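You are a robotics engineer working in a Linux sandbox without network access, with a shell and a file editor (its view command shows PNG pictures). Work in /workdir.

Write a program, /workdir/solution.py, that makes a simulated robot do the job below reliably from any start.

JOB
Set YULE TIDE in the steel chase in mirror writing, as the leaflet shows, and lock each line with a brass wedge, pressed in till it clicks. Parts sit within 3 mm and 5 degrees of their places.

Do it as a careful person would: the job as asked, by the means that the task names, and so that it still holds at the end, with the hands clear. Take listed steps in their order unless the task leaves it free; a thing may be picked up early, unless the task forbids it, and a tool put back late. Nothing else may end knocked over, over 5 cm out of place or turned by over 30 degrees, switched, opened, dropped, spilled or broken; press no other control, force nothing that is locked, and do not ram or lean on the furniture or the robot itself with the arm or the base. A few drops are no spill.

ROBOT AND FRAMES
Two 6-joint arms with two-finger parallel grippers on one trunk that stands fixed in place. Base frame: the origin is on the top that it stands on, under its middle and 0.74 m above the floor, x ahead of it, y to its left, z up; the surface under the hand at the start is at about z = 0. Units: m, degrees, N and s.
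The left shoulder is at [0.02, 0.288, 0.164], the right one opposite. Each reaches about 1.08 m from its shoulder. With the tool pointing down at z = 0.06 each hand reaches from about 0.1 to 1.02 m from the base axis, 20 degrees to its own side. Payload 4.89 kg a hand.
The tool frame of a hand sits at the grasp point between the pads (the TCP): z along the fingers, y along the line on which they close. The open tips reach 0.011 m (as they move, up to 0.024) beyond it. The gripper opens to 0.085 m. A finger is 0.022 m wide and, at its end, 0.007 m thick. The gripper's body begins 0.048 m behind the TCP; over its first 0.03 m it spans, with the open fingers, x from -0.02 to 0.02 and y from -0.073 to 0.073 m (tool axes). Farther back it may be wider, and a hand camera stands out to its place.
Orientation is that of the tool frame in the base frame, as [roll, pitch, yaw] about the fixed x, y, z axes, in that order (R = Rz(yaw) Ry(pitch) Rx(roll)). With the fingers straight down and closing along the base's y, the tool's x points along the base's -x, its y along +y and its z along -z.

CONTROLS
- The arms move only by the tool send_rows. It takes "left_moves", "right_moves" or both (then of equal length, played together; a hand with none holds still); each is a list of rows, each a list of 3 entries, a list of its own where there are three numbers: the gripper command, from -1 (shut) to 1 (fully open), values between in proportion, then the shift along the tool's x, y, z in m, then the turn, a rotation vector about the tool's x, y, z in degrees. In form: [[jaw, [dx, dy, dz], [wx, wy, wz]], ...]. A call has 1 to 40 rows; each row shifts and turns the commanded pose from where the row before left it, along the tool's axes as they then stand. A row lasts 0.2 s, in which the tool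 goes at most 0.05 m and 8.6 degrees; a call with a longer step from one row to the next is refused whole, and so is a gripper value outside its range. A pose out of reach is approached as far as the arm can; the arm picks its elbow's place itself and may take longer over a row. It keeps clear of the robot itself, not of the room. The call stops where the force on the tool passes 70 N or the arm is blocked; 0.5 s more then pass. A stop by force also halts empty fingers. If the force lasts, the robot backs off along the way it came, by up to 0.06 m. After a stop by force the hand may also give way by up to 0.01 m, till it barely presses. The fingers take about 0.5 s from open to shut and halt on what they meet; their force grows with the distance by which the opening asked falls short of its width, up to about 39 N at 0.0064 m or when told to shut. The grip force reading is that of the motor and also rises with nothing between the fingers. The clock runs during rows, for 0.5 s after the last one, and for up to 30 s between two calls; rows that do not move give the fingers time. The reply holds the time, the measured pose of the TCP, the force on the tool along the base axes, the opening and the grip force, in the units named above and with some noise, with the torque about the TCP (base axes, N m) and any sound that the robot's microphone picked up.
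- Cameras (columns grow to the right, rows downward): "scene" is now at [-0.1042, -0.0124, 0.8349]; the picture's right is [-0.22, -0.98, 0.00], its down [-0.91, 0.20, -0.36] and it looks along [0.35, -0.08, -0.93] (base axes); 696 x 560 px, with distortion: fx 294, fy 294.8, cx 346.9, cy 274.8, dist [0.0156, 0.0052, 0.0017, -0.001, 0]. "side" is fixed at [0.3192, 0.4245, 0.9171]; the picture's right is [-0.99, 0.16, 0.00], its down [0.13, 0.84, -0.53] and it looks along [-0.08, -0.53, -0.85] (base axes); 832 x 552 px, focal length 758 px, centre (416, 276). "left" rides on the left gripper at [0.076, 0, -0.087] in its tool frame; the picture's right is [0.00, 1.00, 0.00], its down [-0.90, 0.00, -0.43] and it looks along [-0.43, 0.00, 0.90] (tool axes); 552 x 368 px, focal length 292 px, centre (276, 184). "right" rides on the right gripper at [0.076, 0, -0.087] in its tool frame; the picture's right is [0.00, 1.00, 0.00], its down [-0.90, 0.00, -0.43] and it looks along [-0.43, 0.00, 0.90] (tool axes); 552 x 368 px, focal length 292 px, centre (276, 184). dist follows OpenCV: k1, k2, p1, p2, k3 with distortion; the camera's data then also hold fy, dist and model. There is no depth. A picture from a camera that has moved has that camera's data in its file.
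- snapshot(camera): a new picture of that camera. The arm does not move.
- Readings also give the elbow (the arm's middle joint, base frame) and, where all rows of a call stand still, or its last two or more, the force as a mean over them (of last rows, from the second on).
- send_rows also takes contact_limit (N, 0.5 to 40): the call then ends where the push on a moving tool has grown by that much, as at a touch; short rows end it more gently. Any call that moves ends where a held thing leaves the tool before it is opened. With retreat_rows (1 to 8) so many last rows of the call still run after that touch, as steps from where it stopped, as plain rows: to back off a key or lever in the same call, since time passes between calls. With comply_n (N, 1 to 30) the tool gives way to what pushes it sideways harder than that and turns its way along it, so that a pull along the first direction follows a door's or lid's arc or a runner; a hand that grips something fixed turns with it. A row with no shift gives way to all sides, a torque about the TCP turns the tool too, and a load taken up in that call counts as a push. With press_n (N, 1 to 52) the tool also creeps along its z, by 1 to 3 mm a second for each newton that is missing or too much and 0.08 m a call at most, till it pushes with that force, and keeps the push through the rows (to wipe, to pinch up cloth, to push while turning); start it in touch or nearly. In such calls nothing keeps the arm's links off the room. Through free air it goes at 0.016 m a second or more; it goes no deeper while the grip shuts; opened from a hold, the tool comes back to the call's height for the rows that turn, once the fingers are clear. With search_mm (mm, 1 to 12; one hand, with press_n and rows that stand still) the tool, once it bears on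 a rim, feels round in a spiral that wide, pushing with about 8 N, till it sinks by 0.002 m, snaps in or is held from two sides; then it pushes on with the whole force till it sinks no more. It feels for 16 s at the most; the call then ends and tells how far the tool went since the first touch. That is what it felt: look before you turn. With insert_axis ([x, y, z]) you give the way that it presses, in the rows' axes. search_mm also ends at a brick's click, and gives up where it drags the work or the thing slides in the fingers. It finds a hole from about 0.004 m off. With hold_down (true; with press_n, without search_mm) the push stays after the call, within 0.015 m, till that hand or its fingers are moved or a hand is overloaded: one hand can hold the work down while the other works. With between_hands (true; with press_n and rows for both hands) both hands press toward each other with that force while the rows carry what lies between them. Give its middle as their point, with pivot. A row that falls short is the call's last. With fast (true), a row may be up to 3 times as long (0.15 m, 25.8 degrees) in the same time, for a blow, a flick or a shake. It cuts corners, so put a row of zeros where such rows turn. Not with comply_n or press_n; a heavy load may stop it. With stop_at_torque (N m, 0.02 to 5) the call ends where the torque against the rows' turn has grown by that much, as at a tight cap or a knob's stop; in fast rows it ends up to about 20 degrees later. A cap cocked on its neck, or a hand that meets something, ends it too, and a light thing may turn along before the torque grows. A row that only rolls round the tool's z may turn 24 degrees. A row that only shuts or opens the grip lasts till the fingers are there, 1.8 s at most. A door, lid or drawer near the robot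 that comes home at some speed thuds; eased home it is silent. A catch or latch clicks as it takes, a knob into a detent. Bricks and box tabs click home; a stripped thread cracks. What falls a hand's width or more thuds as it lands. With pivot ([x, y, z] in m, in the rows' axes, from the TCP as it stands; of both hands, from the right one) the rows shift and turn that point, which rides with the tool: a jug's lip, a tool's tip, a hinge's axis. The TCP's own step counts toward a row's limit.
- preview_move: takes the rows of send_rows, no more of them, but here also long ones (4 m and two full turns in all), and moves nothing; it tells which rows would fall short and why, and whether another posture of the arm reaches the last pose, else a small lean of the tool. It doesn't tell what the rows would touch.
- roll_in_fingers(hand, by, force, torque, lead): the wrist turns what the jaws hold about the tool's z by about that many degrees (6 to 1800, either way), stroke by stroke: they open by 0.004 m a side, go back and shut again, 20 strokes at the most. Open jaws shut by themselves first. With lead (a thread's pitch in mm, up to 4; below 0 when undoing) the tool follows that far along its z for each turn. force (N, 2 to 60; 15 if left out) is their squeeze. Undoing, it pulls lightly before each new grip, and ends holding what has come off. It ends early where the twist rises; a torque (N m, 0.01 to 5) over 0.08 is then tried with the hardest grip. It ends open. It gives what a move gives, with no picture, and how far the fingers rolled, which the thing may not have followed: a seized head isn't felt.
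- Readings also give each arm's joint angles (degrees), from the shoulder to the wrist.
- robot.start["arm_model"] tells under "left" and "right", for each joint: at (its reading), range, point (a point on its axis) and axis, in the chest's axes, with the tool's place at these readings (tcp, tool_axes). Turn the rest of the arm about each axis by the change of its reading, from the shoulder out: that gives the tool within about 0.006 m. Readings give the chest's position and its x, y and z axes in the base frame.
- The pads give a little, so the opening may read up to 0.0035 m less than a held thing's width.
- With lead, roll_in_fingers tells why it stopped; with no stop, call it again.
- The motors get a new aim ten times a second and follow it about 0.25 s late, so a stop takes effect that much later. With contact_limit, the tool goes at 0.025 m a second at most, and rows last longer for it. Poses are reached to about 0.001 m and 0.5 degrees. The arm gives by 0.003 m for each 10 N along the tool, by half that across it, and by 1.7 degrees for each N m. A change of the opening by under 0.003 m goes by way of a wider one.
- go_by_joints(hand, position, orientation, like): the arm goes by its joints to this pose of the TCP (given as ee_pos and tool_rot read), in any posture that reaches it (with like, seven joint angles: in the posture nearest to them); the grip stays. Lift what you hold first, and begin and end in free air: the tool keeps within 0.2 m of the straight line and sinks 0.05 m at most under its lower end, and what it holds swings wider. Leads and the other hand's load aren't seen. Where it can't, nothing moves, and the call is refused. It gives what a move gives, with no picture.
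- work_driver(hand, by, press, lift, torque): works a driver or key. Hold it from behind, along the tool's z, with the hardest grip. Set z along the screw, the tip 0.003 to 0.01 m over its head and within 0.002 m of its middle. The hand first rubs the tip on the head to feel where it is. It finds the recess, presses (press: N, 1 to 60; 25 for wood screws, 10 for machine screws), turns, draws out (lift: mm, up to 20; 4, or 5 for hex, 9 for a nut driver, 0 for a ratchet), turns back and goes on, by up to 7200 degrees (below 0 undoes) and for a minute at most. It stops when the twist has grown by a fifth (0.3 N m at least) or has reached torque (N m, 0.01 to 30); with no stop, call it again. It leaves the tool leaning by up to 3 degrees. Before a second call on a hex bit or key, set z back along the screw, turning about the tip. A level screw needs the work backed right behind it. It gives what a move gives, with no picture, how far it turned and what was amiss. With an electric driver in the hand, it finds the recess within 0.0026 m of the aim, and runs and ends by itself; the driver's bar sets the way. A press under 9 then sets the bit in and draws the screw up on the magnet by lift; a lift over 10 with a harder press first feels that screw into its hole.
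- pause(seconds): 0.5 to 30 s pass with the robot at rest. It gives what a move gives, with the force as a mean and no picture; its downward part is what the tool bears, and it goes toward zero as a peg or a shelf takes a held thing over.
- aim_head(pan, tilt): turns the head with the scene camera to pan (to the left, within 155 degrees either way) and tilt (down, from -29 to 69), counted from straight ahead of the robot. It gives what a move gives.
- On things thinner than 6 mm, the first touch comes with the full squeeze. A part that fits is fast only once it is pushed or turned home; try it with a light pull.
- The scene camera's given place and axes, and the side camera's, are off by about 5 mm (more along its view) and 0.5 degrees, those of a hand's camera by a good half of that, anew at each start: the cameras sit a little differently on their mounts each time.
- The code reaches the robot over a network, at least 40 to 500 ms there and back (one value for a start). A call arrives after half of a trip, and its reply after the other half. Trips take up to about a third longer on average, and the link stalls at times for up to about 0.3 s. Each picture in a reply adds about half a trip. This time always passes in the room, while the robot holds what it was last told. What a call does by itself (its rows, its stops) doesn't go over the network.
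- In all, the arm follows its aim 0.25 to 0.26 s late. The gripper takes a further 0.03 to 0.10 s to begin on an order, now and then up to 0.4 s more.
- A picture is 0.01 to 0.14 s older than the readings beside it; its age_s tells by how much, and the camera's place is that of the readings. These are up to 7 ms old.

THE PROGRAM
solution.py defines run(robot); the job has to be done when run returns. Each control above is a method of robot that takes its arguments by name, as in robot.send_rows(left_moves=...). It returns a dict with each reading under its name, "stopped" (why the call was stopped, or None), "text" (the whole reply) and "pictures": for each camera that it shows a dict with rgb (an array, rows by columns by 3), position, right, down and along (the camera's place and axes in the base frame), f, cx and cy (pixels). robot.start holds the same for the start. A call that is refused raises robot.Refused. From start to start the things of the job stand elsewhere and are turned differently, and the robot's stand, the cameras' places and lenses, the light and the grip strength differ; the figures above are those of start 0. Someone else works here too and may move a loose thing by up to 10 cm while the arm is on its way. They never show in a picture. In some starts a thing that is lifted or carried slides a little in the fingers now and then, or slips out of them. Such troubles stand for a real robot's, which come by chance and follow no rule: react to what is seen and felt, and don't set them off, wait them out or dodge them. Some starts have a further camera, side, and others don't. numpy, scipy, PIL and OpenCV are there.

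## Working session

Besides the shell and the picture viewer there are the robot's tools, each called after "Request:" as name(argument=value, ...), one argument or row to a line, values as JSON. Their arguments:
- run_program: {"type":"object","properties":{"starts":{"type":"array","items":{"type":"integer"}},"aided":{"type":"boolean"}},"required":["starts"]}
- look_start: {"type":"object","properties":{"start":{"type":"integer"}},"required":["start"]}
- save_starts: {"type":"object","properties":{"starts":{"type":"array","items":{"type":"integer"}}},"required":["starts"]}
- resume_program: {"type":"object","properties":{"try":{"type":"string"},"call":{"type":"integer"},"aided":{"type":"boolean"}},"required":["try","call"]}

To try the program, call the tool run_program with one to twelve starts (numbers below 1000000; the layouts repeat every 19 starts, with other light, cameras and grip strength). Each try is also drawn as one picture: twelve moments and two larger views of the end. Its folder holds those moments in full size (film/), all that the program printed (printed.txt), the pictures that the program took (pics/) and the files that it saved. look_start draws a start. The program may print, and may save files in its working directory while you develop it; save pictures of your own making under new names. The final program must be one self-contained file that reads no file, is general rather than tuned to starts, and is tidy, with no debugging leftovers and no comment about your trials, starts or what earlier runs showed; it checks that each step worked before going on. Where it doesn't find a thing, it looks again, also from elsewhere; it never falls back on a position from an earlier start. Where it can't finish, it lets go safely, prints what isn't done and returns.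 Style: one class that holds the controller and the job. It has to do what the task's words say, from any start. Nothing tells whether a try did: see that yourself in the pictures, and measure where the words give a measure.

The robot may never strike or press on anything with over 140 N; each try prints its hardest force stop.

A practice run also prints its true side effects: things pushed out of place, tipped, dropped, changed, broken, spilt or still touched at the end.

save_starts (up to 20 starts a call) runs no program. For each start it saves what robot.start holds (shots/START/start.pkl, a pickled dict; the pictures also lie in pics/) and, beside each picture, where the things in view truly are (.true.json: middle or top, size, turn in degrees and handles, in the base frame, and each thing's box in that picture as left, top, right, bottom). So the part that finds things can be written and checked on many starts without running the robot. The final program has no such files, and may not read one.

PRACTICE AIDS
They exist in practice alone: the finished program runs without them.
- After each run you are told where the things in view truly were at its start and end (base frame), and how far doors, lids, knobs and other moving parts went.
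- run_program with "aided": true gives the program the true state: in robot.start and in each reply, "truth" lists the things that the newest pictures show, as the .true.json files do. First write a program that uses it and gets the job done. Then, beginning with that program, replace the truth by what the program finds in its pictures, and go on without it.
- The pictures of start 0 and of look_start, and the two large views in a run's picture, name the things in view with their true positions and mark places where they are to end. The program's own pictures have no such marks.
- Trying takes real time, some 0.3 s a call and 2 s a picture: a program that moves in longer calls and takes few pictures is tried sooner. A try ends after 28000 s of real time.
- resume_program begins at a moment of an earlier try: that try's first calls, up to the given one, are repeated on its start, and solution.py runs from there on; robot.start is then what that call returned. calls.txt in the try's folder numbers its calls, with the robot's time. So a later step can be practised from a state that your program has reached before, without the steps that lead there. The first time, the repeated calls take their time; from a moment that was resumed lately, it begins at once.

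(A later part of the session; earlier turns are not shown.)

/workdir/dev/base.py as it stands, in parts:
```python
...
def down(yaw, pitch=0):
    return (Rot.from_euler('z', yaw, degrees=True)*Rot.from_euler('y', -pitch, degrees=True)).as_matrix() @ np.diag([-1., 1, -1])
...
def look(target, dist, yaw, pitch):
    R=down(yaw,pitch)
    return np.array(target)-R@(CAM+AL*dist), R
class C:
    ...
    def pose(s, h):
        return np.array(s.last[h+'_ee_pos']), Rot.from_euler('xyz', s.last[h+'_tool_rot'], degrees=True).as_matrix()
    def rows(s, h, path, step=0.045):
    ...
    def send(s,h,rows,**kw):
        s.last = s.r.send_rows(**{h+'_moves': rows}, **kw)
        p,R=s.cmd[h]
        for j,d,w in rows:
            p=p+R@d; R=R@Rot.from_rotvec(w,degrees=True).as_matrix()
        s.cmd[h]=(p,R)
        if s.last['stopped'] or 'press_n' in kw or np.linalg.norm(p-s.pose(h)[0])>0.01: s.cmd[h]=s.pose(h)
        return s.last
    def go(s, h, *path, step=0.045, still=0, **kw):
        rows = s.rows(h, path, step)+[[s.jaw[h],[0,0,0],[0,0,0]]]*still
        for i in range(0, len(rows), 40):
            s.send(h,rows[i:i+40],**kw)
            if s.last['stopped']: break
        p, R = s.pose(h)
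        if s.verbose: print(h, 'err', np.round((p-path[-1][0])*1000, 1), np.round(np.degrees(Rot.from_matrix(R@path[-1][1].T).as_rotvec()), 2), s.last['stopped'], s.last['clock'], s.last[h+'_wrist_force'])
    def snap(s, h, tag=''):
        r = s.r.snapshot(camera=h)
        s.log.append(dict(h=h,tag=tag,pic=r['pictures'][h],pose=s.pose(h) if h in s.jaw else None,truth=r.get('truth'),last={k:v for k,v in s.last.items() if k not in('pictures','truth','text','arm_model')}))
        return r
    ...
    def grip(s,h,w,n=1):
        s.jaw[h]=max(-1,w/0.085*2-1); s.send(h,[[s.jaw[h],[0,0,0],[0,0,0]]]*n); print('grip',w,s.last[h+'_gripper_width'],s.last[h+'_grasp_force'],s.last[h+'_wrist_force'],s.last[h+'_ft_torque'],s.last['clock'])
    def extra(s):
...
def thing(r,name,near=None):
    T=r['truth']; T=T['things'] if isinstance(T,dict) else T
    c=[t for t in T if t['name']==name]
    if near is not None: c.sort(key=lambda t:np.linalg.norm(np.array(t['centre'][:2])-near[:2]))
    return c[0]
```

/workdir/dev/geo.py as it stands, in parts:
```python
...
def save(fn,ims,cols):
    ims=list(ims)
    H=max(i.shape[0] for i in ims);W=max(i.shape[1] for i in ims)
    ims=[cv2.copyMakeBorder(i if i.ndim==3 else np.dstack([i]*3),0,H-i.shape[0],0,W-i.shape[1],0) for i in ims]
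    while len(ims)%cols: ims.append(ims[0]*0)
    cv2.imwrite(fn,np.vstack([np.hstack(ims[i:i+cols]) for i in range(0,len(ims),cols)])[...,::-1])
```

Request:
run_program(
  starts=[14],
  aided=true,
)

```text
start 14: the program ran to its end; ended at 328 s after 246 calls; force stops 0; side effects: none; picture: runs/006_start14/film.png
truly, at the start (base frame, m): letter y block middle [0.349, 0.172, 0.021], turned 20.0 degrees; letter u block middle [0.152, -0.204, 0.012], turned -132.0 degrees; letter l block middle [0.41, 0.145, 0.021], turned -126.0 degrees; letter e block middle [0.467, -0.088, 0.021], turned 108.0 degrees; letter t block middle [0.479, 0.094, 0.021], turned 110.0 degrees; letter i block middle [0.343, 0.291, 0.021], turned 171.0 degrees; letter d block middle [0.274, 0.267, 0.021], turned 179.0 degrees; letter e block middle [0.22, 0.148, 0.021], turned 99.0 degrees; brass wedge middle [0.247, -0.233, 0.019], turned -53.0 degrees; brass wedge middle [0.223, -0.14, 0.019], turned -19.0 degrees; type leaflet middle [0.625, 0.005, 0.133], turned -90.0 degrees; red t-shirt middle [0.45, 0.429, 0.039]; letter v block middle [0.45, -0.225, 0.021], turned -85.0 degrees; white shirt tray middle [0.455, 0.425, 0.025], turned -90.0 degrees; letter f block middle [0.37, -0.145, 0.021], turned -87.0 degrees; type project board middle [0.365, 0.005, 0.005], turned -90.0 degrees
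truly, at the end (base frame, m): letter y block middle [0.354, -0.044, 0.024], turned -90.0 degrees; letter u block middle [0.354, -0.013, 0.024], turned -90.0 degrees; letter l block middle [0.354, 0.015, 0.024], turned -90.0 degrees; letter e block middle [0.354, 0.041, 0.024], turned -89.0 degrees; letter t block middle [0.287, -0.04, 0.024], turned -90.0 degrees; letter i block middle [0.346, 0.306, 0.02], turned 178.0 degrees; letter d block middle [0.286, -0.004, 0.024], turned -90.0 degrees; letter e block middle [0.286, 0.027, 0.024], turned -90.0 degrees; brass wedge middle [0.354, 0.063, 0.022], turned -90.0 degrees; brass wedge middle [0.286, 0.058, 0.022], turned -90.0 degrees; steel type chase middle [0.32, 0.005, 0.016], turned -90.0 degrees; type project board middle [0.365, 0.005, 0.005], turned -90.0 degrees; letter f block middle [0.37, -0.145, 0.021], turned -87.0 degrees; letter p block middle [0.28, 0.155, 0.021], turned -96.0 degrees; letter v block middle [0.45, -0.225, 0.021], turned -85.0 degrees; red t-shirt middle [0.448, 0.417, 0.034]
, 0.027, 0.024], 'size': [0.027, 0.042, 0.023], 'yaw': -90.0, 'tilt': 0, 'foot_top_z': [0.012, 0.035]}
SHORT [0.45, 0.36, 0.33] 0
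   >> ["left joints allow a turn about the tool's z of: [160.0, -180.0]"]
grip 0.056 0.056 0.1 [-0.4, -1.4, -0.4] [0.01, 0.01, 0.04] 292.2
grip 0 0.0416 23.8 [0.3, 0.0, -0.6] [-0.01, -0.01, -0.02] 294.9
SHORT [0.286  0.0632 0.0859] -90
   >> ["right joints allow a turn about the tool's z of: [30.0, -310.0]"]
w right depth [0.0023 0.002  0.0096]
   st [0.2883, 0.0652, 0.0555] [179.9, -0.1, 89.6] [0.0, -0.3, -0.4] [-0.02, 0.03, -0.03] 0.0416 301.1
   >> ["right joints allow a turn about the tool's z of: [30.0, -310.0]", 'the right tool went since the first touch: [-0.0023, -0.0024, -0.01]', 'heard: snap', 'stopped in row 3 (right hand): it sank and bears again, or is held from two sides; the commanded pose is now the measured one']
   st [0.286, 0.0624, 0.0455] [179.9, 0.7, 89.8] [-0.6, -0.4, 0.5] [0.01, 0.02, -0.03] 0.0416 306.5
10 [-0.     -0.0008 -0.0004]
   >> ["right joints allow a turn about the tool's z of: [30.0, -310.0]"]
   st [0.286, 0.0624, 0.0455] [179.9, 0.8, 89.8] [-1.3, -1.7, 7.9] [-0.1, 0.05, -0.04] 0.0416 308.1
15 [-0.     -0.0007 -0.0004]
   >> ["right joints allow a turn about the tool's z of: [30.0, -310.0]"]
   st [0.286, 0.0625, 0.0455] [179.9, 0.8, 89.8] [-1.3, -3.7, 12.4] [-0.14, 0.08, -0.03] 0.0416 309.5
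20 [ 0.0001 -0.0004 -0.0014]
   >> ["right joints allow a turn about the tool's z of: [30.0, -310.0]"]
   st [0.2861, 0.0628, 0.0445] [179.9, 0.8, 89.8] [-2.6, -4.2, 17.0] [-0.16, 0.11, -0.03] 0.0416 310.9
25 [ 0.0001 -0.0003 -0.0014]
   >> ["right joints allow a turn about the tool's z of: [30.0, -310.0]"]
   st [0.2861, 0.0629, 0.0445] [179.9, 0.8, 89.8] [-3.6, -5.3, 23.8] [-0.19, 0.21, -0.04] 0.0416 312.3
30 [ 0.0002 -0.0003 -0.0015]
   >> ["right joints allow a turn about the tool's z of: [30.0, -310.0]"]
   st [0.2862, 0.0629, 0.0444] [179.9, 0.5, 89.8] [-4.5, -4.2, 30.8] [-0.06, 0.27, -0.08] 0.0416 313.7
40 [ 0.0003 -0.0003 -0.0016]
   >> ["right joints allow a turn about the tool's z of: [30.0, -310.0]"]
   st [0.2863, 0.0629, 0.0443] [179.9, 0.3, 89.8] [-5.9, -6.3, 40.2] [-0.03, 0.29, -0.03] 0.0416 315.1
grip 0.052 0.0523 0.1 [-0.3, -0.3, 0.3] [-0.03, -0.01, 0.01] 317.7
   >> ["right joints allow a turn about the tool's z of: [30.0, -310.0]", 'heard: pop']
{'name': 'brass wedge', 'centre': [0.286, 0.058, 0.022], 'size': [0.016, 0.042, 0.019], 'yaw': -90.0, 'tilt': 0, 'foot_top_z': [0.012, 0.031]}
```

```bash
cd /workdir; grep -v '^grip 0.056' $(ls -d runs/* | tail -1)/printed.txt | sed 's/"[a-z]* joints allow[^"]*",\? \?//' | head -70
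```

```text
grip 0 0.0419 23.4 [-0.3, -0.6, -0.2] [0.04, 0.0, 0.01] 15.3
y left depth [-0.0001 -0.0007 -0.0011]
   st [0.3539, -0.0399, 0.0458] [-179.9, 0.1, 90.1] [1.0, 0.5, 1.6] [0.01, 0.03, 0.0] 0.0419 24.0
slid [-0.0004 -0.0006 -0.0006]
   st [0.3536, -0.0448, 0.0463] [179.9, -0.1, 90.0] [1.4, 0.3, -0.3] [0.01, -0.07, -0.01] 0.0419 25.9
grip 0.052 0.052 0.1 [0.5, -0.3, 0.0] [-0.02, -0.04, 0.01] 26.9
   >> []
{'name': 'letter y block', 'centre': [0.354, -0.045, 0.024], 'size': [0.032, 0.042, 0.023], 'yaw': -90.0, 'tilt': 0, 'foot_top_z': [0.012, 0.035]}
SHORT [ 0.3536 -0.0448  0.2   ] -90
   >> []
SHORT [ 0.45 -0.36  0.14] 0
   >> []
SHORT [ 0.152  -0.204   0.0849] 48.0
   >> []
grip 0 0.0419 23.8 [-0.1, -1.1, -0.4] [0.05, -0.02, -0.02] 44.8
SHORT [ 0.152  -0.204   0.0799] 48.0
   >> []
SHORT [ 0.354  -0.0077  0.0869] 90
   >> []
u right depth [-0.0001 -0.0021  0.0005]
   st [0.3539, -0.0098, 0.0474] [179.9, -0.1, -89.9] [0.2, -0.2, 0.2] [0.03, -0.01, 0.01] 0.0419 51.4
slid [-0.0002  0.0011  0.0015]
   st [0.3538, -0.0116, 0.0484] [180.0, 0.1, -89.9] [-0.5, 0.7, 0.2] [0.02, 0.01, 0.03] 0.0419 52.9
grip 0.052 0.0517 0.1 [0.3, -0.3, 1.2] [0.0, 0.01, 0.0] 53.9
   >> []
{'name': 'letter u block', 'centre': [0.354, -0.012, 0.024], 'size': [0.031, 0.042, 0.023], 'yaw': -90.0, 'tilt': 0, 'foot_top_z': [0.012, 0.035]}
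SHORT [0.45, -0.36, 0.33] 0
   >> []
grip 0 0.042 23.4 [-1.4, -0.8, 0.1] [0.01, 0.03, 0.0] 74.2
SHORT [0.4106 0.1458 0.0889] -126.0
   >> []
l left depth [0.0016 0.0004 0.0109]
   st [0.3556, 0.0212, 0.0578] [-179.9, -0.2, 90.1] [-0.1, 0.2, 1.5] [0.02, -0.02, 0.01] 0.042 79.5
   >> ['the left tool went since the first touch: [-0.0019, 0.0003, -0.0099]', 'stopped in row 3 (left hand): it sank and bears again, or is held from two sides; the commanded pose is now the measured one']
depth [-0.0001  0.0012  0.001 ]
slid [0.0003 0.0008 0.0017]
   st [0.3543, 0.0166, 0.0486] [-179.9, -0.1, 90.0] [0.1, 1.0, -0.8] [0.09, 0.03, 0.03] 0.042 85.7
grip 0.052 0.052 0.0 [-0.5, 0.0, -0.6] [-0.01, 0.0, 0.0] 86.8
   >> []
{'name': 'letter l block', 'centre': [0.354, 0.015, 0.024], 'size': [0.024, 0.042, 0.023], 'yaw': -90.0, 'tilt': 0, 'foot_top_z': [0.012, 0.035]}
SHORT [ 0.45 -0.36  0.14] 0
   >> []
SHORT [ 0.467 -0.088  0.14 ] 0
   >> []
SHORT [ 0.467  -0.088   0.0939] 108.0
   >> []
SHORT [ 0.467  -0.088   0.0439] 108.0
   >> []
grip 0 0.0422 23.6 [-0.4, -0.3, 0.3] [0.03, -0.02, 0.01] 106.5
SHORT [0.354  0.0453 0.0869] -90
   >> []
SHORT [0.354  0.0453 0.0609] -90
   >> []
e right depth [-0.002  -0.0022  0.0076]
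   st [0.352, 0.0431, 0.0545] [179.9, 0.2, 89.9] [-0.6, 0.6, 1.9] [0.0, -0.01, -0.02] 0.0422 117.3
   >> ['the right tool went since the first touch: [0.0021, 0.0024, -0.0097]', 'stopped in row 3 (right hand): it sank and bears again, or is held from two sides; the commanded pose is now the measured one']
depth [ 0.0003  0.0007 -0.0023]
slid [-0.0001  0.0049 -0.0004]
   st [0.3539, 0.0452, 0.0465] [179.8, -0.4, 90.0] [0.1, 2.5, -0.6] [0.06, 0.05, -0.01] 0.0422 125.5
grip 0.052 0.0519 0.1 [1.4, 0.1, -0.5] [0.01, -0.01, -0.05] 126.5
   >> []
{'name': 'letter e block', 'centre': [0.354, 0.042, 0.024], 'size': [0.027, 0.042, 0.023], 'yaw': -90.0, 'tilt': 0, 'foot_top_z': [0.012, 0.035]}
grip 0 0.0415 23.7 [-0.2, -0.2, -0.7] [-0.03, 0.0, 0.0] 141.1
w right depth [ 0.0001 -0.0008  0.0045]
   st [0.3541, 0.0674, 0.0504] [179.9, 0.3, 90.1] [0.4, -0.2, -0.7] [-0.02, 0.04, -0.01] 0.0415 147.8
10 [ 0.     -0.0014 -0.0004]
   >> ['heard: snap']
   st [0.354, 0.0668, 0.0455] [180.0, 0.5, 90.1] [0.4, -6.2, 8.2] [-0.07, 0.15, -0.01] 0.0415 149.4
15 [ 0.     -0.0013 -0.0004]
   >> []
```

```bash
cd /workdir; grep -v '^grip 0.056' runs/006_start14/printed.txt | sed 's/"[a-z]* joints allow[^"]*",\? \?//' | grep -v '>> \[\]' | sed -n '55,105p'; cd runs/006_start14; python3 - <<'E'
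import sys;sys.path.insert(0,'/workdir/dev')
from geo import *
L=pickle.load(open('log.pkl','rb'))
sel=[l for l in L if l['tag'] in('pre_i','held_i','held_w','over_w','touch_w','done_w','final')]
print([l['tag'] for l in sel])
save('/workdir/tmp/a.png',[l['pic']['rgb'][::-1,::-1] for l in sel],4)
E
```

```text
   st [0.3541, 0.0672, 0.045] [-180.0, 0.6, 90.2] [-4.2, -7.0, 18.2] [-0.2, 0.11, -0.01] 0.0415 152.3
25 [ 0.0001 -0.0008 -0.0016]
   st [0.3541, 0.0674, 0.0443] [-180.0, 0.3, 90.2] [-3.6, -6.6, 23.1] [-0.12, 0.16, 0.06] 0.0415 153.7
30 [ 0.0002 -0.0008 -0.0016]
   st [0.3542, 0.0674, 0.0443] [-180.0, 0.3, 90.2] [-4.4, -7.6, 27.5] [-0.09, 0.2, 0.05] 0.0415 155.1
40 [ 0.0003 -0.0007 -0.0017]
   st [0.3543, 0.0675, 0.0442] [-180.0, 0.2, 90.2] [-7.5, -10.2, 40.9] [-0.14, 0.28, 0.06] 0.0415 156.5
grip 0.052 0.0522 0.0 [0.5, 0.8, 0.6] [0.0, 0.0, -0.02] 158.9
   >> ['heard: pop']
{'name': 'brass wedge', 'centre': [0.354, 0.063, 0.022], 'size': [0.016, 0.042, 0.019], 'yaw': -90.0, 'tilt': 0, 'foot_top_z': [0.012, 0.031]}
SHORT [0.479 0.094 0.14 ] 0
SHORT [0.479  0.094  0.0939] -70.0
grip 0 0.0422 23.6 [0.9, 0.4, 0.0] [0.01, -0.01, 0.0] 177.4
SHORT [ 0.286  -0.0352  0.0869] 90
SHORT [ 0.286  -0.0352  0.0609] 90
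t left depth [0.0001 0.0022 0.0068]
   st [0.2861, -0.033, 0.0537] [179.9, 0.1, -90.4] [0.3, -0.2, -0.2] [0.0, 0.0, 0.0] 0.0422 186.1
   >> ['the left tool went since the first touch: [0.0006, 0.0007, 0.0001]', 'stopped in row 3 (left hand): it sank and bears again, or is held from two sides; the commanded pose is now the measured one']
depth [ 0.0004  0.0026 -0.0025]
slid [ 0.0001  0.0003 -0.0011]
   st [0.2861, -0.0399, 0.0458] [179.7, 0.0, -89.8] [0.2, 1.0, 0.1] [-0.01, 0.02, -0.01] 0.0422 194.0
grip 0.052 0.0519 0.1 [0.8, -0.5, 0.6] [0.01, 0.01, 0.02] 195.1
{'name': 'letter t block', 'centre': [0.286, -0.041, 0.024], 'size': [0.03, 0.042, 0.023], 'yaw': -90.0, 'tilt': 0, 'foot_top_z': [0.012, 0.035]}
SHORT [0.3489 0.2901 0.0439] -9.0
grip 0 0.0182 15.5 [-0.4, -2.2, 6.8] [0.0, 0.05, 0.01] 212.6
i left depth [ 0.0003  0.0005 -0.002 ]
   st [0.2863, -0.0067, 0.0449] [180.0, 0.1, -90.0] [-0.2, 0.7, -0.5] [-0.02, 0.03, 0.0] 0.0 221.1
slid [ 0.0004 -0.0028 -0.0011]
   st [0.2864, -0.015, 0.0458] [179.9, 0.1, -90.0] [-0.6, 1.1, 0.1] [0.02, 0.01, -0.03] 0.0 223.1
grip 0.052 0.0518 0.0 [0.0, 0.6, 0.3] [0.01, -0.02, 0.0] 224.3
{'name': 'letter i block', 'centre': [0.346, 0.306, 0.021], 'size': [0.014, 0.042, 0.023], 'yaw': 178.0, 'tilt': 2, 'foot_top_z': [0.008, 0.033]}
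grip 0 0.0422 23.0 [1.0, -0.1, 0.3] [-0.01, -0.01, -0.01] 238.2
d left depth [-0.      0.0004  0.0005]
   st [0.286, 0.0112, 0.0474] [180.0, 0.0, -90.0] [0.4, -0.6, -0.5] [0.0, 0.0, 0.01] 0.0422 246.2
slid [-0.0004 -0.0064  0.0008]
   st [0.2856, -0.0006, 0.0477] [-179.7, 0.1, -89.9] [4.1, 2.0, 0.3] [0.04, -0.11, 0.08] 0.0422 248.2
grip 0.052 0.0521 0.1 [-0.5, 0.0, -0.5] [0.03, -0.02, -0.02] 249.3
{'name': 'letter d block', 'centre': [0.286, 0.0, 0.024], 'size': [0.034, 0.042, 0.023], 'yaw': -90.0, 'tilt': 0, 'foot_top_z': [0.012, 0.035]}
grip 0 0.0421 23.3 [0.0, 1.5, 0.9] [-0.03, -0.01, 0.01] 264.5
e left depth [ 0.0005 -0.0012  0.    ]
   st [0.2865, 0.0401, 0.0469] [180.0, 0.0, -90.3] [0.6, -0.3, 0.6] [-0.01, 0.0, 0.02] 0.0421 274.5
slid [-0.     -0.0086  0.    ]
   st [0.286, 0.0277, 0.0469] [-179.9, 0.0, -90.2] [1.4, 0.4, 0.2] [0.03, -0.06, 0.04] 0.0421 276.5
grip 0.052 0.052 0.1 [0.6, -0.1, 0.6] [0.0, 0.02, 0.05] 277.5
{'name': 'letter e block', 'centre': [0.286, 0.027, 0.024], 'size': [0.027, 0.042, 0.023], 'yaw': -90.0, 'tilt': 0, 'foot_top_z': [0.012, 0.035]}
SHORT [0.45, 0.36, 0.33] 0
grip 0 0.0416 23.8 [0.3, 0.0, -0.6] [-0.01, -0.01, -0.02] 294.9
SHORT [0.286  0.0632 0.0859] -90
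w right depth [0.0023 0.002  0.0096]
   st [0.2883, 0.0652, 0.0555] [179.9, -0.1, 89.6] [0.0, -0.3, -0.4] [-0.02, 0.03, -0.03] 0.0416 301.1
   >> ['the right tool went since the first touch: [-0.0023, -0.0024, -0.01]', 'heard: snap', 'stopped in row 3 (right hand): it sank and bears again, or is held from two sides; the commanded pose is now the measured one']
['held_w', 'over_w', 'touch_w', 'done_w', 'pre_i', 'held_i', 'held_w', 'over_w', 'touch_w', 'touch_w', 'done_w', 'final', 'final', 'final']
```

View /workdir/tmp/a.png

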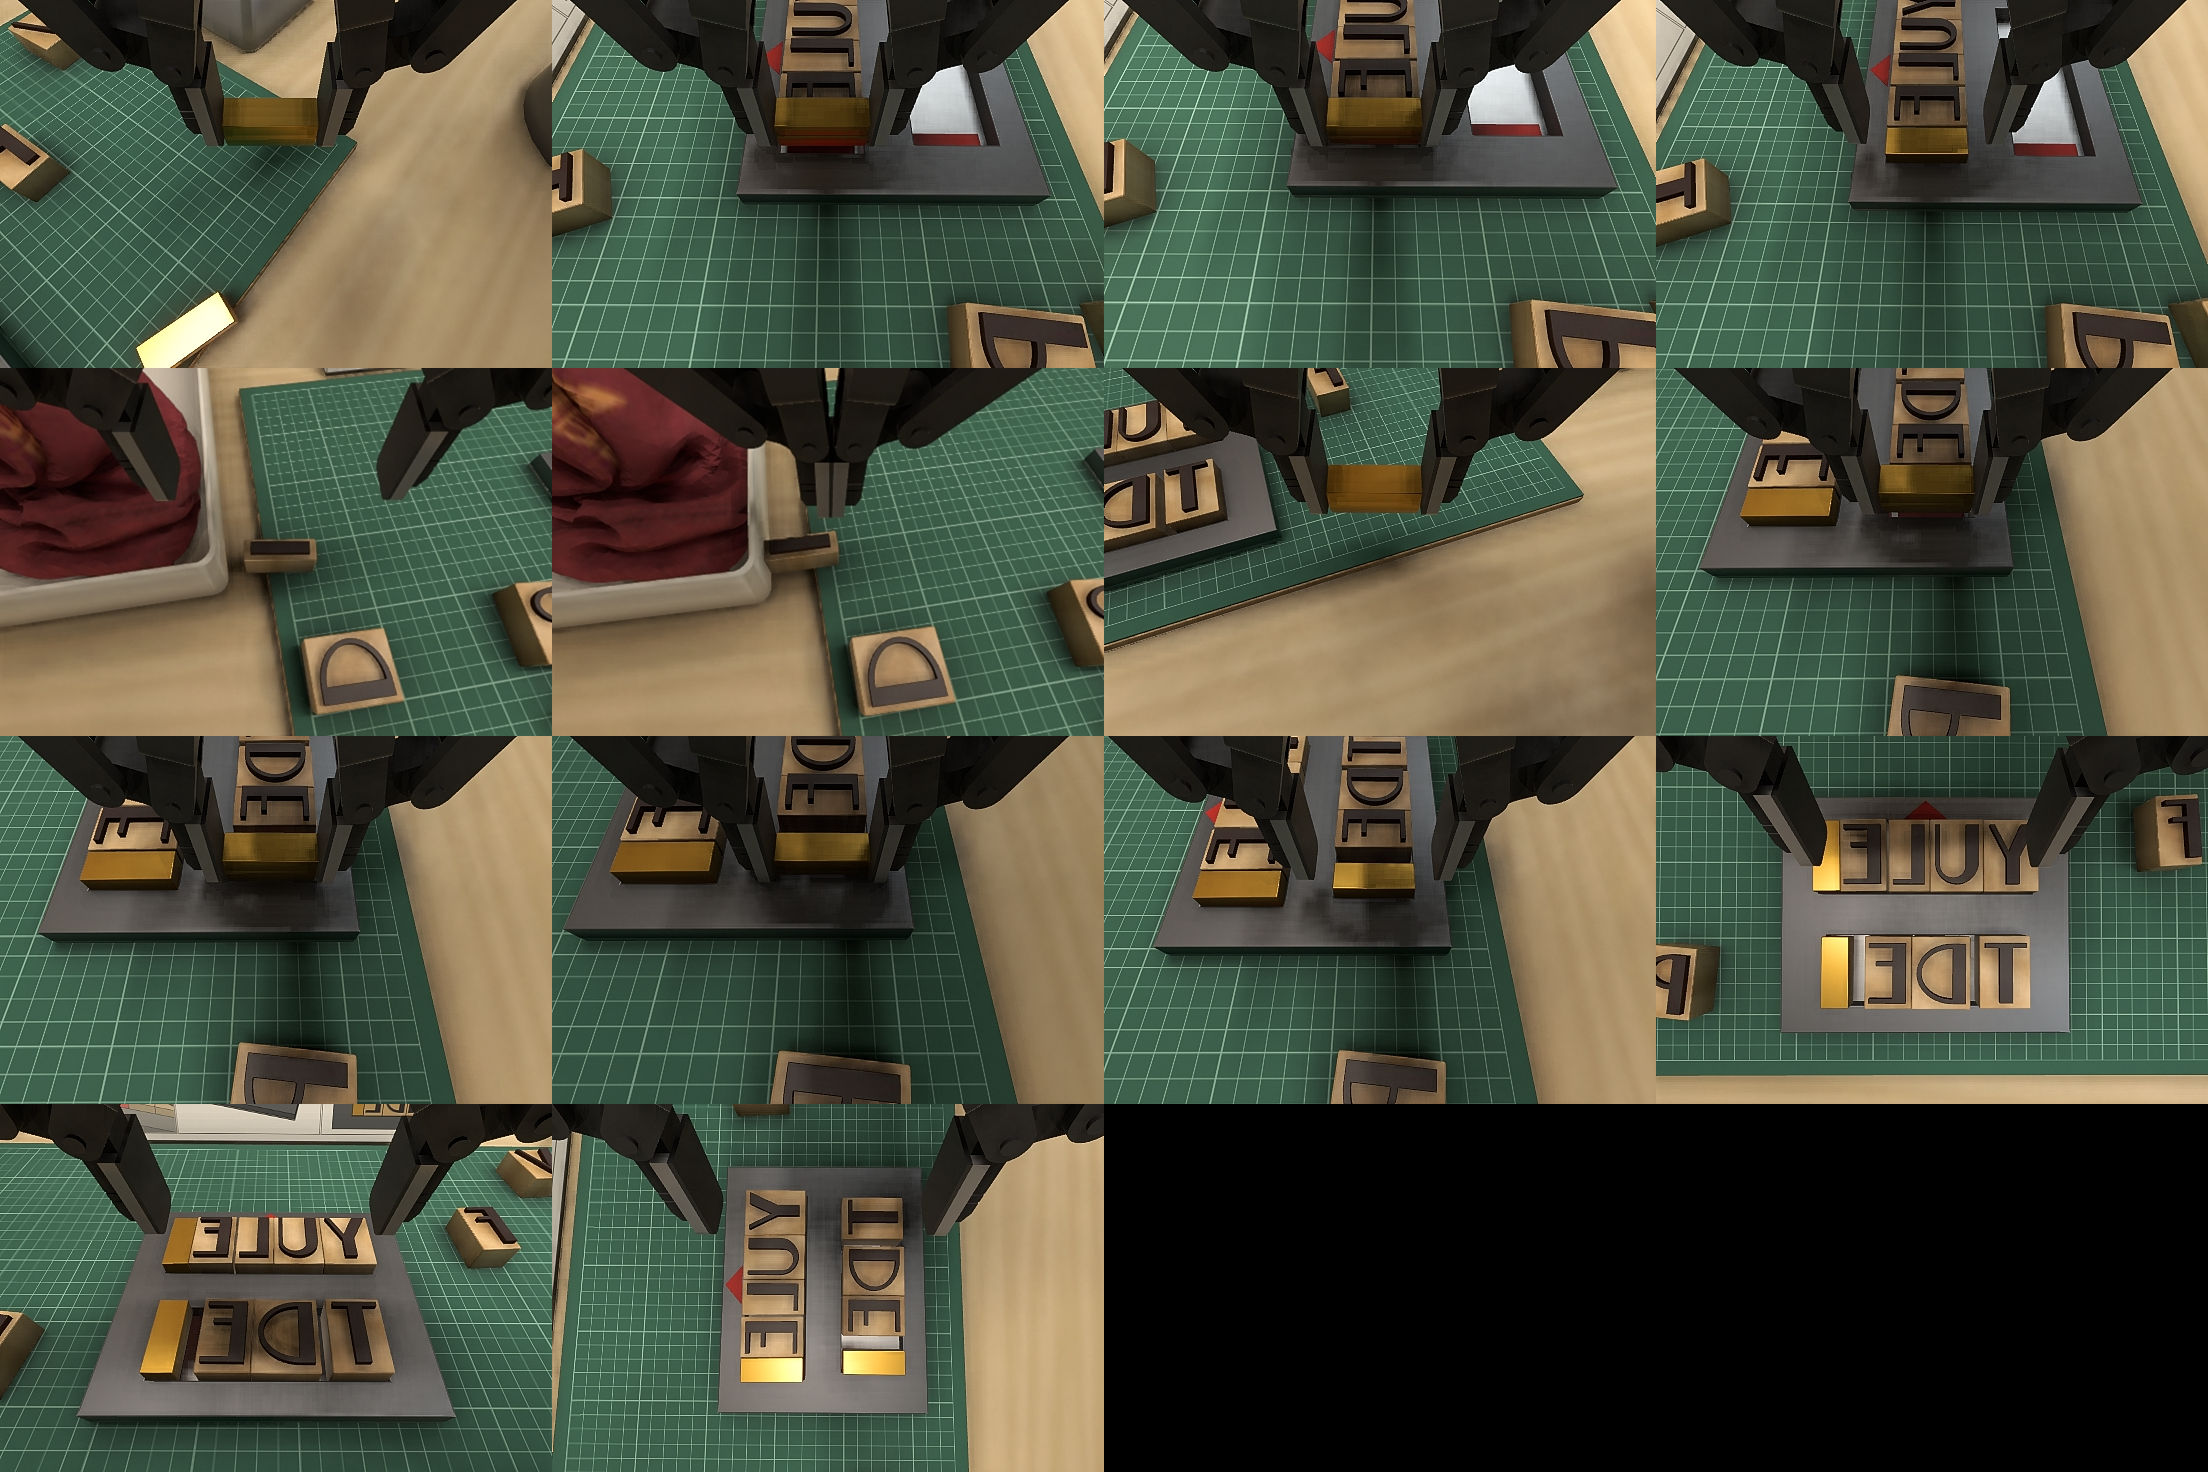

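```bash
cd /workdir; awk '$2>140 && $2<162' runs/006_start14/calls.txt; cat > solution.py <<'E'
import sys,re; sys.path.insert(0,'/workdir/dev')
from base import *
def run(robot):
    c = C(robot); c.verbose=False; h='right'; c.jaw[h]=-1
    def rep(t): print(t,c.last[h+'_ee_pos'],c.last[h+'_wrist_force'],c.last[h+'_ft_torque'],c.last[h+'_gripper_width'],c.last['clock'],re.findall('heard.*',c.last['text']),(c.last['stopped'] or '')[:60])
    def rel(d,**kw):
        p,R=c.cmd[h];c.go(h,(p+d,R),**kw)
    def pull(z0):
        c.jaw[h]=0.056/0.085*2-1
        p,R=c.cmd[h];c.go(h,(z0+[0,0,0.03],R),(z0,R),step=0.01);c.grip(h,0);rep('regrip')
        for i in range(8):
            rel([0,0,0.0007],still=4);rep('pull')
    rep('start')
    rel([0,0,-0.016],step=0.002,contact_limit=3);rep('touch')
    z0=c.pose(h)[0].copy();z0[2]=0.0457
    c.grip(h,0.052);rep('open');rel([0,0,0.03]);r=c.snap(h,'rest');print(thing(r,'brass wedge',z0))
    c.grip(h,0);rel([0,-0.004,0])
    rel([0,0,-0.03],step=0.002,contact_limit=3);rep('touch')
    for F in (4,6,8,10,12,15,20):
        c.send(h,[[-1,[0,0,0],[0,0,0]]]*4,press_n=F);rep(F)
    rel([0,0,0.02]);rep('up');r=c.snap(h,'rest');print(thing(r,'brass wedge',z0))
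    c.grip(h,0.056)
    pull(z0)
    c.save()
E
```

```text
105 141.1 s send_rows
106 141.9 s send_rows
107 142.1 s snapshot
108 144.5 s send_rows
109 145.7 s send_rows
110 145.8 s snapshot
111 147.8 s send_rows
112 147.9 s snapshot
113 149.4 s send_rows
114 150.8 s send_rows
115 152.3 s send_rows
116 153.7 s send_rows
117 155.1 s send_rows
118 156.5 s send_rows
119 158.9 s send_rows
120 159.7 s send_rows
121 159.8 s snapshot
122 161.1 s send_rows
```

Request:
resume_program(
  try="006_start14",
  call=109,
  aided=true,
)

```text
start 14: the program ran to its end; ended at 182 s after 27 calls; force stops 0; side effects: ty chase is still touched; ty e0 is still touched; picture: runs/007_start14/film.png
truly, at the start (base frame, m): letter y block middle [0.349, 0.172, 0.021], turned 20.0 degrees; letter u block middle [0.152, -0.204, 0.012], turned -132.0 degrees; letter l block middle [0.41, 0.145, 0.021], turned -126.0 degrees; letter e block middle [0.467, -0.088, 0.021], turned 108.0 degrees; letter t block middle [0.479, 0.094, 0.021], turned 110.0 degrees; letter i block middle [0.343, 0.291, 0.021], turned 171.0 degrees; letter d block middle [0.274, 0.267, 0.021], turned 179.0 degrees; letter e block middle [0.22, 0.148, 0.021], turned 99.0 degrees; brass wedge middle [0.247, -0.233, 0.019], turned -53.0 degrees; brass wedge middle [0.223, -0.14, 0.019], turned -19.0 degrees; type leaflet middle [0.625, 0.005, 0.133], turned -90.0 degrees; red t-shirt middle [0.45, 0.429, 0.039]; letter v block middle [0.45, -0.225, 0.021], turned -85.0 degrees; white shirt tray middle [0.455, 0.425, 0.025], turned -90.0 degrees; letter f block middle [0.37, -0.145, 0.021], turned -87.0 degrees; type project board middle [0.365, 0.005, 0.005], turned -90.0 degrees
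truly, at the end (base frame, m): letter y block middle [0.354, -0.045, 0.024], turned -90.0 degrees; letter u block middle [0.354, -0.013, 0.024], turned -90.0 degrees; letter l block middle [0.354, 0.014, 0.024], turned -90.0 degrees; letter e block middle [0.354, 0.04, 0.024], turned -90.0 degrees; letter t block middle [0.479, 0.094, 0.021], turned 110.0 degrees; letter i block middle [0.343, 0.291, 0.021], turned 171.0 degrees; letter d block middle [0.274, 0.267, 0.021], turned 178.0 degrees; letter e block middle [0.22, 0.148, 0.021], turned 99.0 degrees; brass wedge middle [0.247, -0.233, 0.019], turned -53.0 degrees; brass wedge middle [0.223, -0.14, 0.019], turned -19.0 degrees; type project board middle [0.365, 0.005, 0.005], turned -90.0 degrees; steel type chase middle [0.32, 0.005, 0.016], turned -90.0 degrees; letter p block middle [0.28, 0.155, 0.021], turned -96.0 degrees; letter f block middle [0.37, -0.145, 0.021], turned -87.0 degrees; type leaflet middle [0.625, 0.005, 0.133], turned -90.0 degrees; red t-shirt middle [0.45, 0.429, 0.039]
start [0.3523, 0.064, 0.0688] [0.2, 0.1, 0.9] [-0.01, 0.01, 0.01] 0.0 143.6 [] 
touch [0.3534, 0.0647, 0.0545] [-0.3, 0.5, -0.5] [-0.02, 0.0, -0.01] 0.0 145.8 [] 
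grip 0.052 0.0518 0.0 [-0.3, -0.4, 0.2] [0.0, 0.01, -0.01] 147.1
open [0.3534, 0.0647, 0.0545] [-0.3, -0.4, 0.2] [0.0, 0.01, -0.01] 0.0518 147.1 [] 
{'name': 'brass wedge', 'centre': [0.223, -0.14, 0.019], 'size': [0.016, 0.042, 0.019], 'yaw': -19.0, 'tilt': 0, 'foot_top_z': [0.009, 0.028]}
grip 0 0.0 19.1 [-0.1, 0.0, 0.4] [-0.01, -0.03, -0.01] 149.3
touch [0.3539, 0.0605, 0.0591] [0.5, -0.9, 0.6] [-0.03, 0.0, -0.01] 0.0 153.7 [] stopped in row 15 (right hand): the force on the tool change
4 [0.3544, 0.0606, 0.059] [-1.3, -1.1, 3.8] [-0.04, 0.01, 0.01] 0.0 155.1 [] 
6 [0.3546, 0.0609, 0.0586] [-1.8, -1.2, 7.0] [-0.12, -0.01, -0.03] 0.0 156.6 [] 
8 [0.3546, 0.0609, 0.0586] [-0.9, -0.3, 8.3] [-0.12, 0.02, -0.02] 0.0 158.0 [] 
10 [0.3546, 0.0608, 0.0585] [-1.5, 0.7, 9.5] [-0.08, 0.05, -0.02] 0.0 159.4 [] 
12 [0.3546, 0.0608, 0.0584] [-1.7, 0.6, 12.5] [-0.12, 0.04, 0.03] 0.0 160.8 [] 
15 [0.3546, 0.0608, 0.0584] [-2.2, 1.0, 13.9] [-0.17, 0.04, -0.02] 0.0 162.3 [] 
20 [0.3547, 0.0609, 0.0582] [-3.6, 0.6, 19.8] [-0.26, 0.08, -0.03] 0.0 163.7 [] 
up [0.3555, 0.0604, 0.0689] [0.2, 0.4, -0.9] [-0.02, 0.01, 0.0] 0.0 164.5 [] 
{'name': 'brass wedge', 'centre': [0.223, -0.14, 0.019], 'size': [0.016, 0.042, 0.019], 'yaw': -19.0, 'tilt': 0, 'foot_top_z': [0.009, 0.028]}
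grip 0.056 0.0555 0.1 [0.4, 0.4, 0.0] [0.03, 0.0, -0.03] 165.9
grip 0 0.0421 22.4 [-2.8, -1.4, 14.0] [0.13, 0.01, 0.07] 168.7
regrip [0.3539, 0.0641, 0.0443] [-2.8, -1.4, 14.0] [0.13, 0.01, 0.07] 0.0421 168.7 [] 
pull [0.3539, 0.0641, 0.0443] [-0.1, -1.2, 14.9] [0.11, 0.02, 0.0] 0.0421 170.4 [] 
pull [0.3539, 0.0642, 0.0443] [-0.4, -4.4, 13.6] [0.07, 0.03, 0.04] 0.0421 172.0 [] 
pull [0.3539, 0.0642, 0.0443] [-0.1, -4.7, 13.3] [0.03, 0.0, 0.03] 0.0421 173.6 [] 
pull [0.3538, 0.0642, 0.0443] [1.0, -0.1, 10.4] [0.06, 0.02, 0.01] 0.0421 175.2 [] 
pull [0.3538, 0.0642, 0.0443] [2.6, 0.9, 8.5] [0.07, 0.02, 0.04] 0.0421 176.8 [] 
pull [0.3537, 0.0642, 0.0443] [1.9, 0.2, 4.2] [0.09, -0.02, -0.01] 0.0421 178.5 [] 
pull [0.3537, 0.0643, 0.0444] [1.4, -2.3, 5.5] [0.0, -0.01, 0.01] 0.0421 180.1 [] 
pull [0.3536, 0.0644, 0.0444] [1.0, -1.4, 3.4] [0.02, -0.04, 0.0] 0.0421 181.8 []
```

```bash
cd /workdir; cat $(ls -d runs/* | tail -1)/printed.txt
```

```text
start [0.3523, 0.064, 0.0688] [0.2, 0.1, 0.9] [-0.01, 0.01, 0.01] 0.0 143.6 [] 
touch [0.3534, 0.0647, 0.0545] [-0.3, 0.5, -0.5] [-0.02, 0.0, -0.01] 0.0 145.8 [] 
grip 0.052 0.0518 0.0 [-0.3, -0.4, 0.2] [0.0, 0.01, -0.01] 147.1
open [0.3534, 0.0647, 0.0545] [-0.3, -0.4, 0.2] [0.0, 0.01, -0.01] 0.0518 147.1 [] 
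{'name': 'brass wedge', 'centre': [0.223, -0.14, 0.019], 'size': [0.016, 0.042, 0.019], 'yaw': -19.0, 'tilt': 0, 'foot_top_z': [0.009, 0.028]}
grip 0 0.0 19.1 [-0.1, 0.0, 0.4] [-0.01, -0.03, -0.01] 149.3
touch [0.3539, 0.0605, 0.0591] [0.5, -0.9, 0.6] [-0.03, 0.0, -0.01] 0.0 153.7 [] stopped in row 15 (right hand): the force on the tool change
4 [0.3544, 0.0606, 0.059] [-1.3, -1.1, 3.8] [-0.04, 0.01, 0.01] 0.0 155.1 [] 
6 [0.3546, 0.0609, 0.0586] [-1.8, -1.2, 7.0] [-0.12, -0.01, -0.03] 0.0 156.6 [] 
8 [0.3546, 0.0609, 0.0586] [-0.9, -0.3, 8.3] [-0.12, 0.02, -0.02] 0.0 158.0 [] 
10 [0.3546, 0.0608, 0.0585] [-1.5, 0.7, 9.5] [-0.08, 0.05, -0.02] 0.0 159.4 [] 
12 [0.3546, 0.0608, 0.0584] [-1.7, 0.6, 12.5] [-0.12, 0.04, 0.03] 0.0 160.8 [] 
15 [0.3546, 0.0608, 0.0584] [-2.2, 1.0, 13.9] [-0.17, 0.04, -0.02] 0.0 162.3 [] 
20 [0.3547, 0.0609, 0.0582] [-3.6, 0.6, 19.8] [-0.26, 0.08, -0.03] 0.0 163.7 [] 
up [0.3555, 0.0604, 0.0689] [0.2, 0.4, -0.9] [-0.02, 0.01, 0.0] 0.0 164.5 [] 
{'name': 'brass wedge', 'centre': [0.223, -0.14, 0.019], 'size': [0.016, 0.042, 0.019], 'yaw': -19.0, 'tilt': 0, 'foot_top_z': [0.009, 0.028]}
grip 0.056 0.0555 0.1 [0.4, 0.4, 0.0] [0.03, 0.0, -0.03] 165.9
grip 0 0.0421 22.4 [-2.8, -1.4, 14.0] [0.13, 0.01, 0.07] 168.7
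regrip [0.3539, 0.0641, 0.0443] [-2.8, -1.4, 14.0] [0.13, 0.01, 0.07] 0.0421 168.7 [] 
pull [0.3539, 0.0641, 0.0443] [-0.1, -1.2, 14.9] [0.11, 0.02, 0.0] 0.0421 170.4 [] 
pull [0.3539, 0.0642, 0.0443] [-0.4, -4.4, 13.6] [0.07, 0.03, 0.04] 0.0421 172.0 [] 
pull [0.3539, 0.0642, 0.0443] [-0.1, -4.7, 13.3] [0.03, 0.0, 0.03] 0.0421 173.6 [] 
pull [0.3538, 0.0642, 0.0443] [1.0, -0.1, 10.4] [0.06, 0.02, 0.01] 0.0421 175.2 [] 
pull [0.3538, 0.0642, 0.0443] [2.6, 0.9, 8.5] [0.07, 0.02, 0.04] 0.0421 176.8 [] 
pull [0.3537, 0.0642, 0.0443] [1.9, 0.2, 4.2] [0.09, -0.02, -0.01] 0.0421 178.5 [] 
pull [0.3537, 0.0643, 0.0444] [1.4, -2.3, 5.5] [0.0, -0.01, 0.01] 0.0421 180.1 [] 
pull [0.3536, 0.0644, 0.0444] [1.0, -1.4, 3.4] [0.02, -0.04, 0.0] 0.0421 181.8 [] 
```

```bash
cd /workdir; python3 - <<'E'
s=open('dev/base.py').read()
s=s.replace("""        if s.last['stopped'] or 'press_n' in kw or np.linalg.norm(p-s.pose(h)[0])>0.01: s.cmd[h]=s.pose(h)
""","""        m,Q=s.pose(h)
        g=1 if s.last['stopped'] or np.linalg.norm(p-m)>0.002 else 0.5
        s.cmd[h]=(p+g*(m-p),R@Rot.from_rotvec(0.5*Rot.from_matrix(R.T@Q).as_rotvec()).as_matrix())
""")
open('dev/base.py','w').write(s)
E
cat > solution.py <<'E'
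import sys,re; sys.path.insert(0,'/workdir/dev')
from base import *
def run(robot):
    c = C(robot); c.verbose=False; h='right'
    def rep(t): print(t,c.last[h+'_ee_pos'],c.last[h+'_tool_rot'],c.last[h+'_wrist_force'],c.last[h+'_ft_torque'],c.last[h+'_gripper_width'],c.last['clock'],re.findall('heard.*',c.last['text']),(c.last['stopped'] or '')[30:60])
    def rel(d,**kw):
        p,R=c.cmd[h];c.go(h,(p+d,R),**kw)
    def grip(w): c.jaw[h]=w/0.085*2-1;c.send(h,[[c.jaw[h],[0,0,0],[0,0,0]]]);rep(f'grip {w}')
    def pick(p,yaw,v,end):
        grip(0.056);c.go(h,(np.r_[p,0.14],down(yaw)));c.go(h,(np.r_[p,0.06],down(yaw)));c.go(h,(np.r_[p,0.044],down(yaw)),step=0.01);grip(0)
        rel([0,0,0.05]);q=np.array([0.32+v,0.005+end-0.008,0.047]);c.go(h,(q+[0,0,0.03],down(-90)));c.go(h,(q+[0,0,0.014],down(-90)));c.go(h,(q+[0,0,0.014],down(-90)),still=1);rep('over');return q
    def pull(q):
        grip(0.056)
        c.go(h,(q+[0,0,0.03],down(-90)));c.go(h,(q,down(-90)),step=0.01);grip(0)
        for i in range(8):
            rel([0,0,0.002],still=3);rep('pull')
            if 'pop' in c.last['text']: break
    def press(q,Fs):
        grip(0);c.go(h,(q+[0,0.004,0.03],down(-90)))
        rel([0,0,-0.035],step=0.002,contact_limit=3);rep('touch')
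        for F in Fs:
            c.send(h,[[-1,[0,0,0],[0,0,0]]]*4,press_n=F);rep(F)
        rel([0,0,0.03]);rep('up');r=c.snap(h,'rest');print(thing(r,'brass wedge',q))
    q=pick([0.247,-0.233],-53,0.034,0.0657)
    rel([0,0,-0.016],step=0.002,contact_limit=3);rep('touch')
    grip(0.052);rel([0,0,0.03]);rep('up');r=c.snap(h,'rest');print(thing(r,'brass wedge',q))
    press(q,(4,6,8,10,12,15,20,30))
    pull(q)
    rel([0,0,-0.02],step=0.002,contact_limit=3);rep('touch');grip(0.052);rel([0,0,0.04]);rep('up')
    press(q,(20,))
    q=pick([0.223,-0.14],-19,-0.034,0.0607)
    rel([0,0,-0.016],step=0.002,contact_limit=3);rep('touch')
    c.send(h,[[-1,[0,0,0],[0,0,0]]]*3,press_n=8,search_mm=3);rep('search')
    grip(0.052);rel([0,0,0.03]);rep('up');r=c.snap(h,'rest');print(thing(r,'brass wedge',q))
    press(q,(20,))
    pull(q)
    # show the wedge
    rel([0,0,0.05]);c.go(h,([0.42,-0.03,0.09],down(0)));c.go(h,([0.42,-0.03,0.06],down(0)));rel([0,0,-0.03],step=0.002,contact_limit=3);grip(0.085);rel([0,0,0.06])
    for yaw,pitch,d in [(0,35,0.14),(45,35,0.14),(90,35,0.14),(90,0,0.14)]:
        c.go(h,look(np.array([0.42,-0.03,0.02]),d,yaw,pitch));r=c.snap(h,'w')
    print(thing(r,'brass wedge',np.array([0.42,-0.03])))
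    c.save()
E
```

```text
(no output)
```

Request:
run_program(
  starts=[14],
  aided=true,
)

```text
start 14: the program ran to its end; ended at 115 s after 87 calls; force stops 0; side effects: none; picture: runs/008_start14/film.png
truly, at the start (base frame, m): letter y block middle [0.349, 0.172, 0.021], turned 20.0 degrees; letter u block middle [0.152, -0.204, 0.012], turned -132.0 degrees; letter l block middle [0.41, 0.145, 0.021], turned -126.0 degrees; letter e block middle [0.467, -0.088, 0.021], turned 108.0 degrees; letter t block middle [0.479, 0.094, 0.021], turned 110.0 degrees; letter i block middle [0.343, 0.291, 0.021], turned 171.0 degrees; letter d block middle [0.274, 0.267, 0.021], turned 179.0 degrees; letter e block middle [0.22, 0.148, 0.021], turned 99.0 degrees; brass wedge middle [0.247, -0.233, 0.019], turned -53.0 degrees; brass wedge middle [0.223, -0.14, 0.019], turned -19.0 degrees; type leaflet middle [0.625, 0.005, 0.133], turned -90.0 degrees; red t-shirt middle [0.45, 0.429, 0.039]; letter v block middle [0.45, -0.225, 0.021], turned -85.0 degrees; white shirt tray middle [0.455, 0.425, 0.025], turned -90.0 degrees; letter f block middle [0.37, -0.145, 0.021], turned -87.0 degrees; type project board middle [0.365, 0.005, 0.005], turned -90.0 degrees
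truly, at the end (base frame, m): letter y block middle [0.349, 0.172, 0.021], turned 19.0 degrees; letter u block middle [0.152, -0.204, 0.012], turned -132.0 degrees; letter l block middle [0.41, 0.145, 0.021], turned -126.0 degrees; letter e block middle [0.467, -0.088, 0.021], turned 108.0 degrees; letter t block middle [0.479, 0.094, 0.021], turned 110.0 degrees; letter i block middle [0.343, 0.291, 0.021], turned 171.0 degrees; letter d block middle [0.274, 0.267, 0.021], turned 178.0 degrees; letter e block middle [0.22, 0.148, 0.021], turned 99.0 degrees; brass wedge middle [0.354, 0.063, 0.022], turned -90.0 degrees; brass wedge middle [0.42, -0.03, 0.019], turned 1.0 degrees; type project board middle [0.365, 0.005, 0.005], turned -90.0 degrees; steel type chase middle [0.32, 0.005, 0.016], turned -90.0 degrees; letter f block middle [0.37, -0.145, 0.021], turned -87.0 degrees; type leaflet middle [0.625, 0.005, 0.133], turned -90.0 degrees; letter v block middle [0.45, -0.225, 0.021], turned -85.0 degrees; letter p block middle [0.28, 0.155, 0.021], turned -96.0 degrees
] [-3.9, -3.9, 19.4] [-0.16, 0.1, -0.01] 0.0 61.7 [] 
up [0.3551, 0.0679, 0.0765] [180.0, 0.0, 89.9] [-0.3, 0.4, -0.3] [0.01, -0.02, 0.01] 0.0 62.5 [] 
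{'name': 'brass wedge', 'centre': [0.354, 0.063, 0.022], 'size': [0.016, 0.042, 0.019], 'yaw': -90.0, 'tilt': 0, 'foot_top_z': [0.012, 0.031]}
grip 0.056 [0.355, 0.0679, 0.0764] [-179.9, 0.0, 89.9] [0.1, 0.2, -1.3] [0.03, 0.02, -0.05] 0.0556 63.9 [] 
grip 0 [0.2245, -0.1413, 0.0426] [180.0, 0.1, 161.3] [0.8, 1.1, -1.0] [0.0, 0.0, 0.0] 0.0417 70.1 [] 
over [0.2847, 0.0572, 0.0607] [-180.0, 0.0, 89.9] [0.3, -0.2, -2.0] [0.0, 0.0, 0.0] 0.0417 75.5 [] 
touch [0.2844, 0.0583, 0.0551] [-180.0, -0.1, 89.9] [-0.1, 0.2, -0.7] [0.03, 0.02, -0.01] 0.0417 77.1 []  the force on the tool changed
search [0.286, 0.0559, 0.0458] [179.9, 0.2, 90.7] [-0.1, 0.7, 0.4] [-0.04, 0.0, -0.01] 0.0417 80.2 ['heard: snap']  it sank and bears again, or i
grip 0.052 [0.286, 0.0559, 0.0458] [179.9, 0.2, 90.7] [0.0, 0.0, -0.1] [0.05, 0.03, 0.02] 0.0518 81.2 [] 
up [0.2872, 0.0537, 0.0747] [179.8, 0.1, 90.7] [-0.5, -0.2, -1.2] [0.01, 0.01, -0.02] 0.0518 82.1 [] 
{'name': 'brass wedge', 'centre': [0.286, 0.058, 0.022], 'size': [0.016, 0.042, 0.019], 'yaw': -89.0, 'tilt': 0, 'foot_top_z': [0.012, 0.031]}
grip 0 [0.2871, 0.0542, 0.0751] [179.8, 0.2, 90.7] [0.4, -1.0, 0.3] [0.05, -0.01, 0.03] 0.0 83.5 [] 
touch [0.2856, 0.0639, 0.0549] [179.8, 0.2, 90.2] [-0.4, -0.1, 0.9] [-0.01, 0.03, -0.01] 0.0 87.7 [] : the force on the tool change
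20 [0.2858, 0.0643, 0.0548] [179.8, 0.1, 90.2] [-2.8, -1.5, 19.7] [-0.12, 0.07, -0.03] 0.0 89.1 [] 
up [0.285, 0.0625, 0.077] [179.8, 0.2, 90.2] [-0.6, -0.2, -0.4] [-0.01, -0.02, -0.03] 0.0 90.1 [] 
{'name': 'brass wedge', 'centre': [0.286, 0.058, 0.022], 'size': [0.016, 0.042, 0.019], 'yaw': -89.0, 'tilt': 0, 'foot_top_z': [0.012, 0.031]}
grip 0.056 [0.2849, 0.0626, 0.0769] [179.9, 0.2, 90.2] [0.5, 0.5, 0.1] [0.01, -0.03, -0.03] 0.0564 91.5 [] 
grip 0 [0.286, 0.0575, 0.0479] [179.8, -0.3, 90.3] [-0.6, 0.6, 0.1] [-0.02, -0.04, 0.02] 0.0416 95.1 [] 
pull [0.286, 0.0575, 0.0479] [179.8, -0.3, 90.3] [1.1, 0.9, -6.2] [-0.02, -0.04, 0.02] 0.0416 96.5 [] 
pull [0.2864, 0.0573, 0.051] [179.9, -0.3, 90.3] [-2.5, 0.8, -0.3] [0.03, 0.04, -0.04] 0.0416 98.0 ['heard: pop'] 
grip 0.085 [0.4204, -0.0297, 0.0452] [-179.9, -0.2, -179.8] [-0.3, -0.2, -0.1] [0.01, 0.02, -0.03] 0.0852 106.5 [] 
{'name': 'brass wedge', 'centre': [0.42, -0.03, 0.019], 'size': [0.016, 0.042, 0.019], 'yaw': 1.0, 'tilt': 0, 'foot_top_z': [0.009, 0.028]}
```

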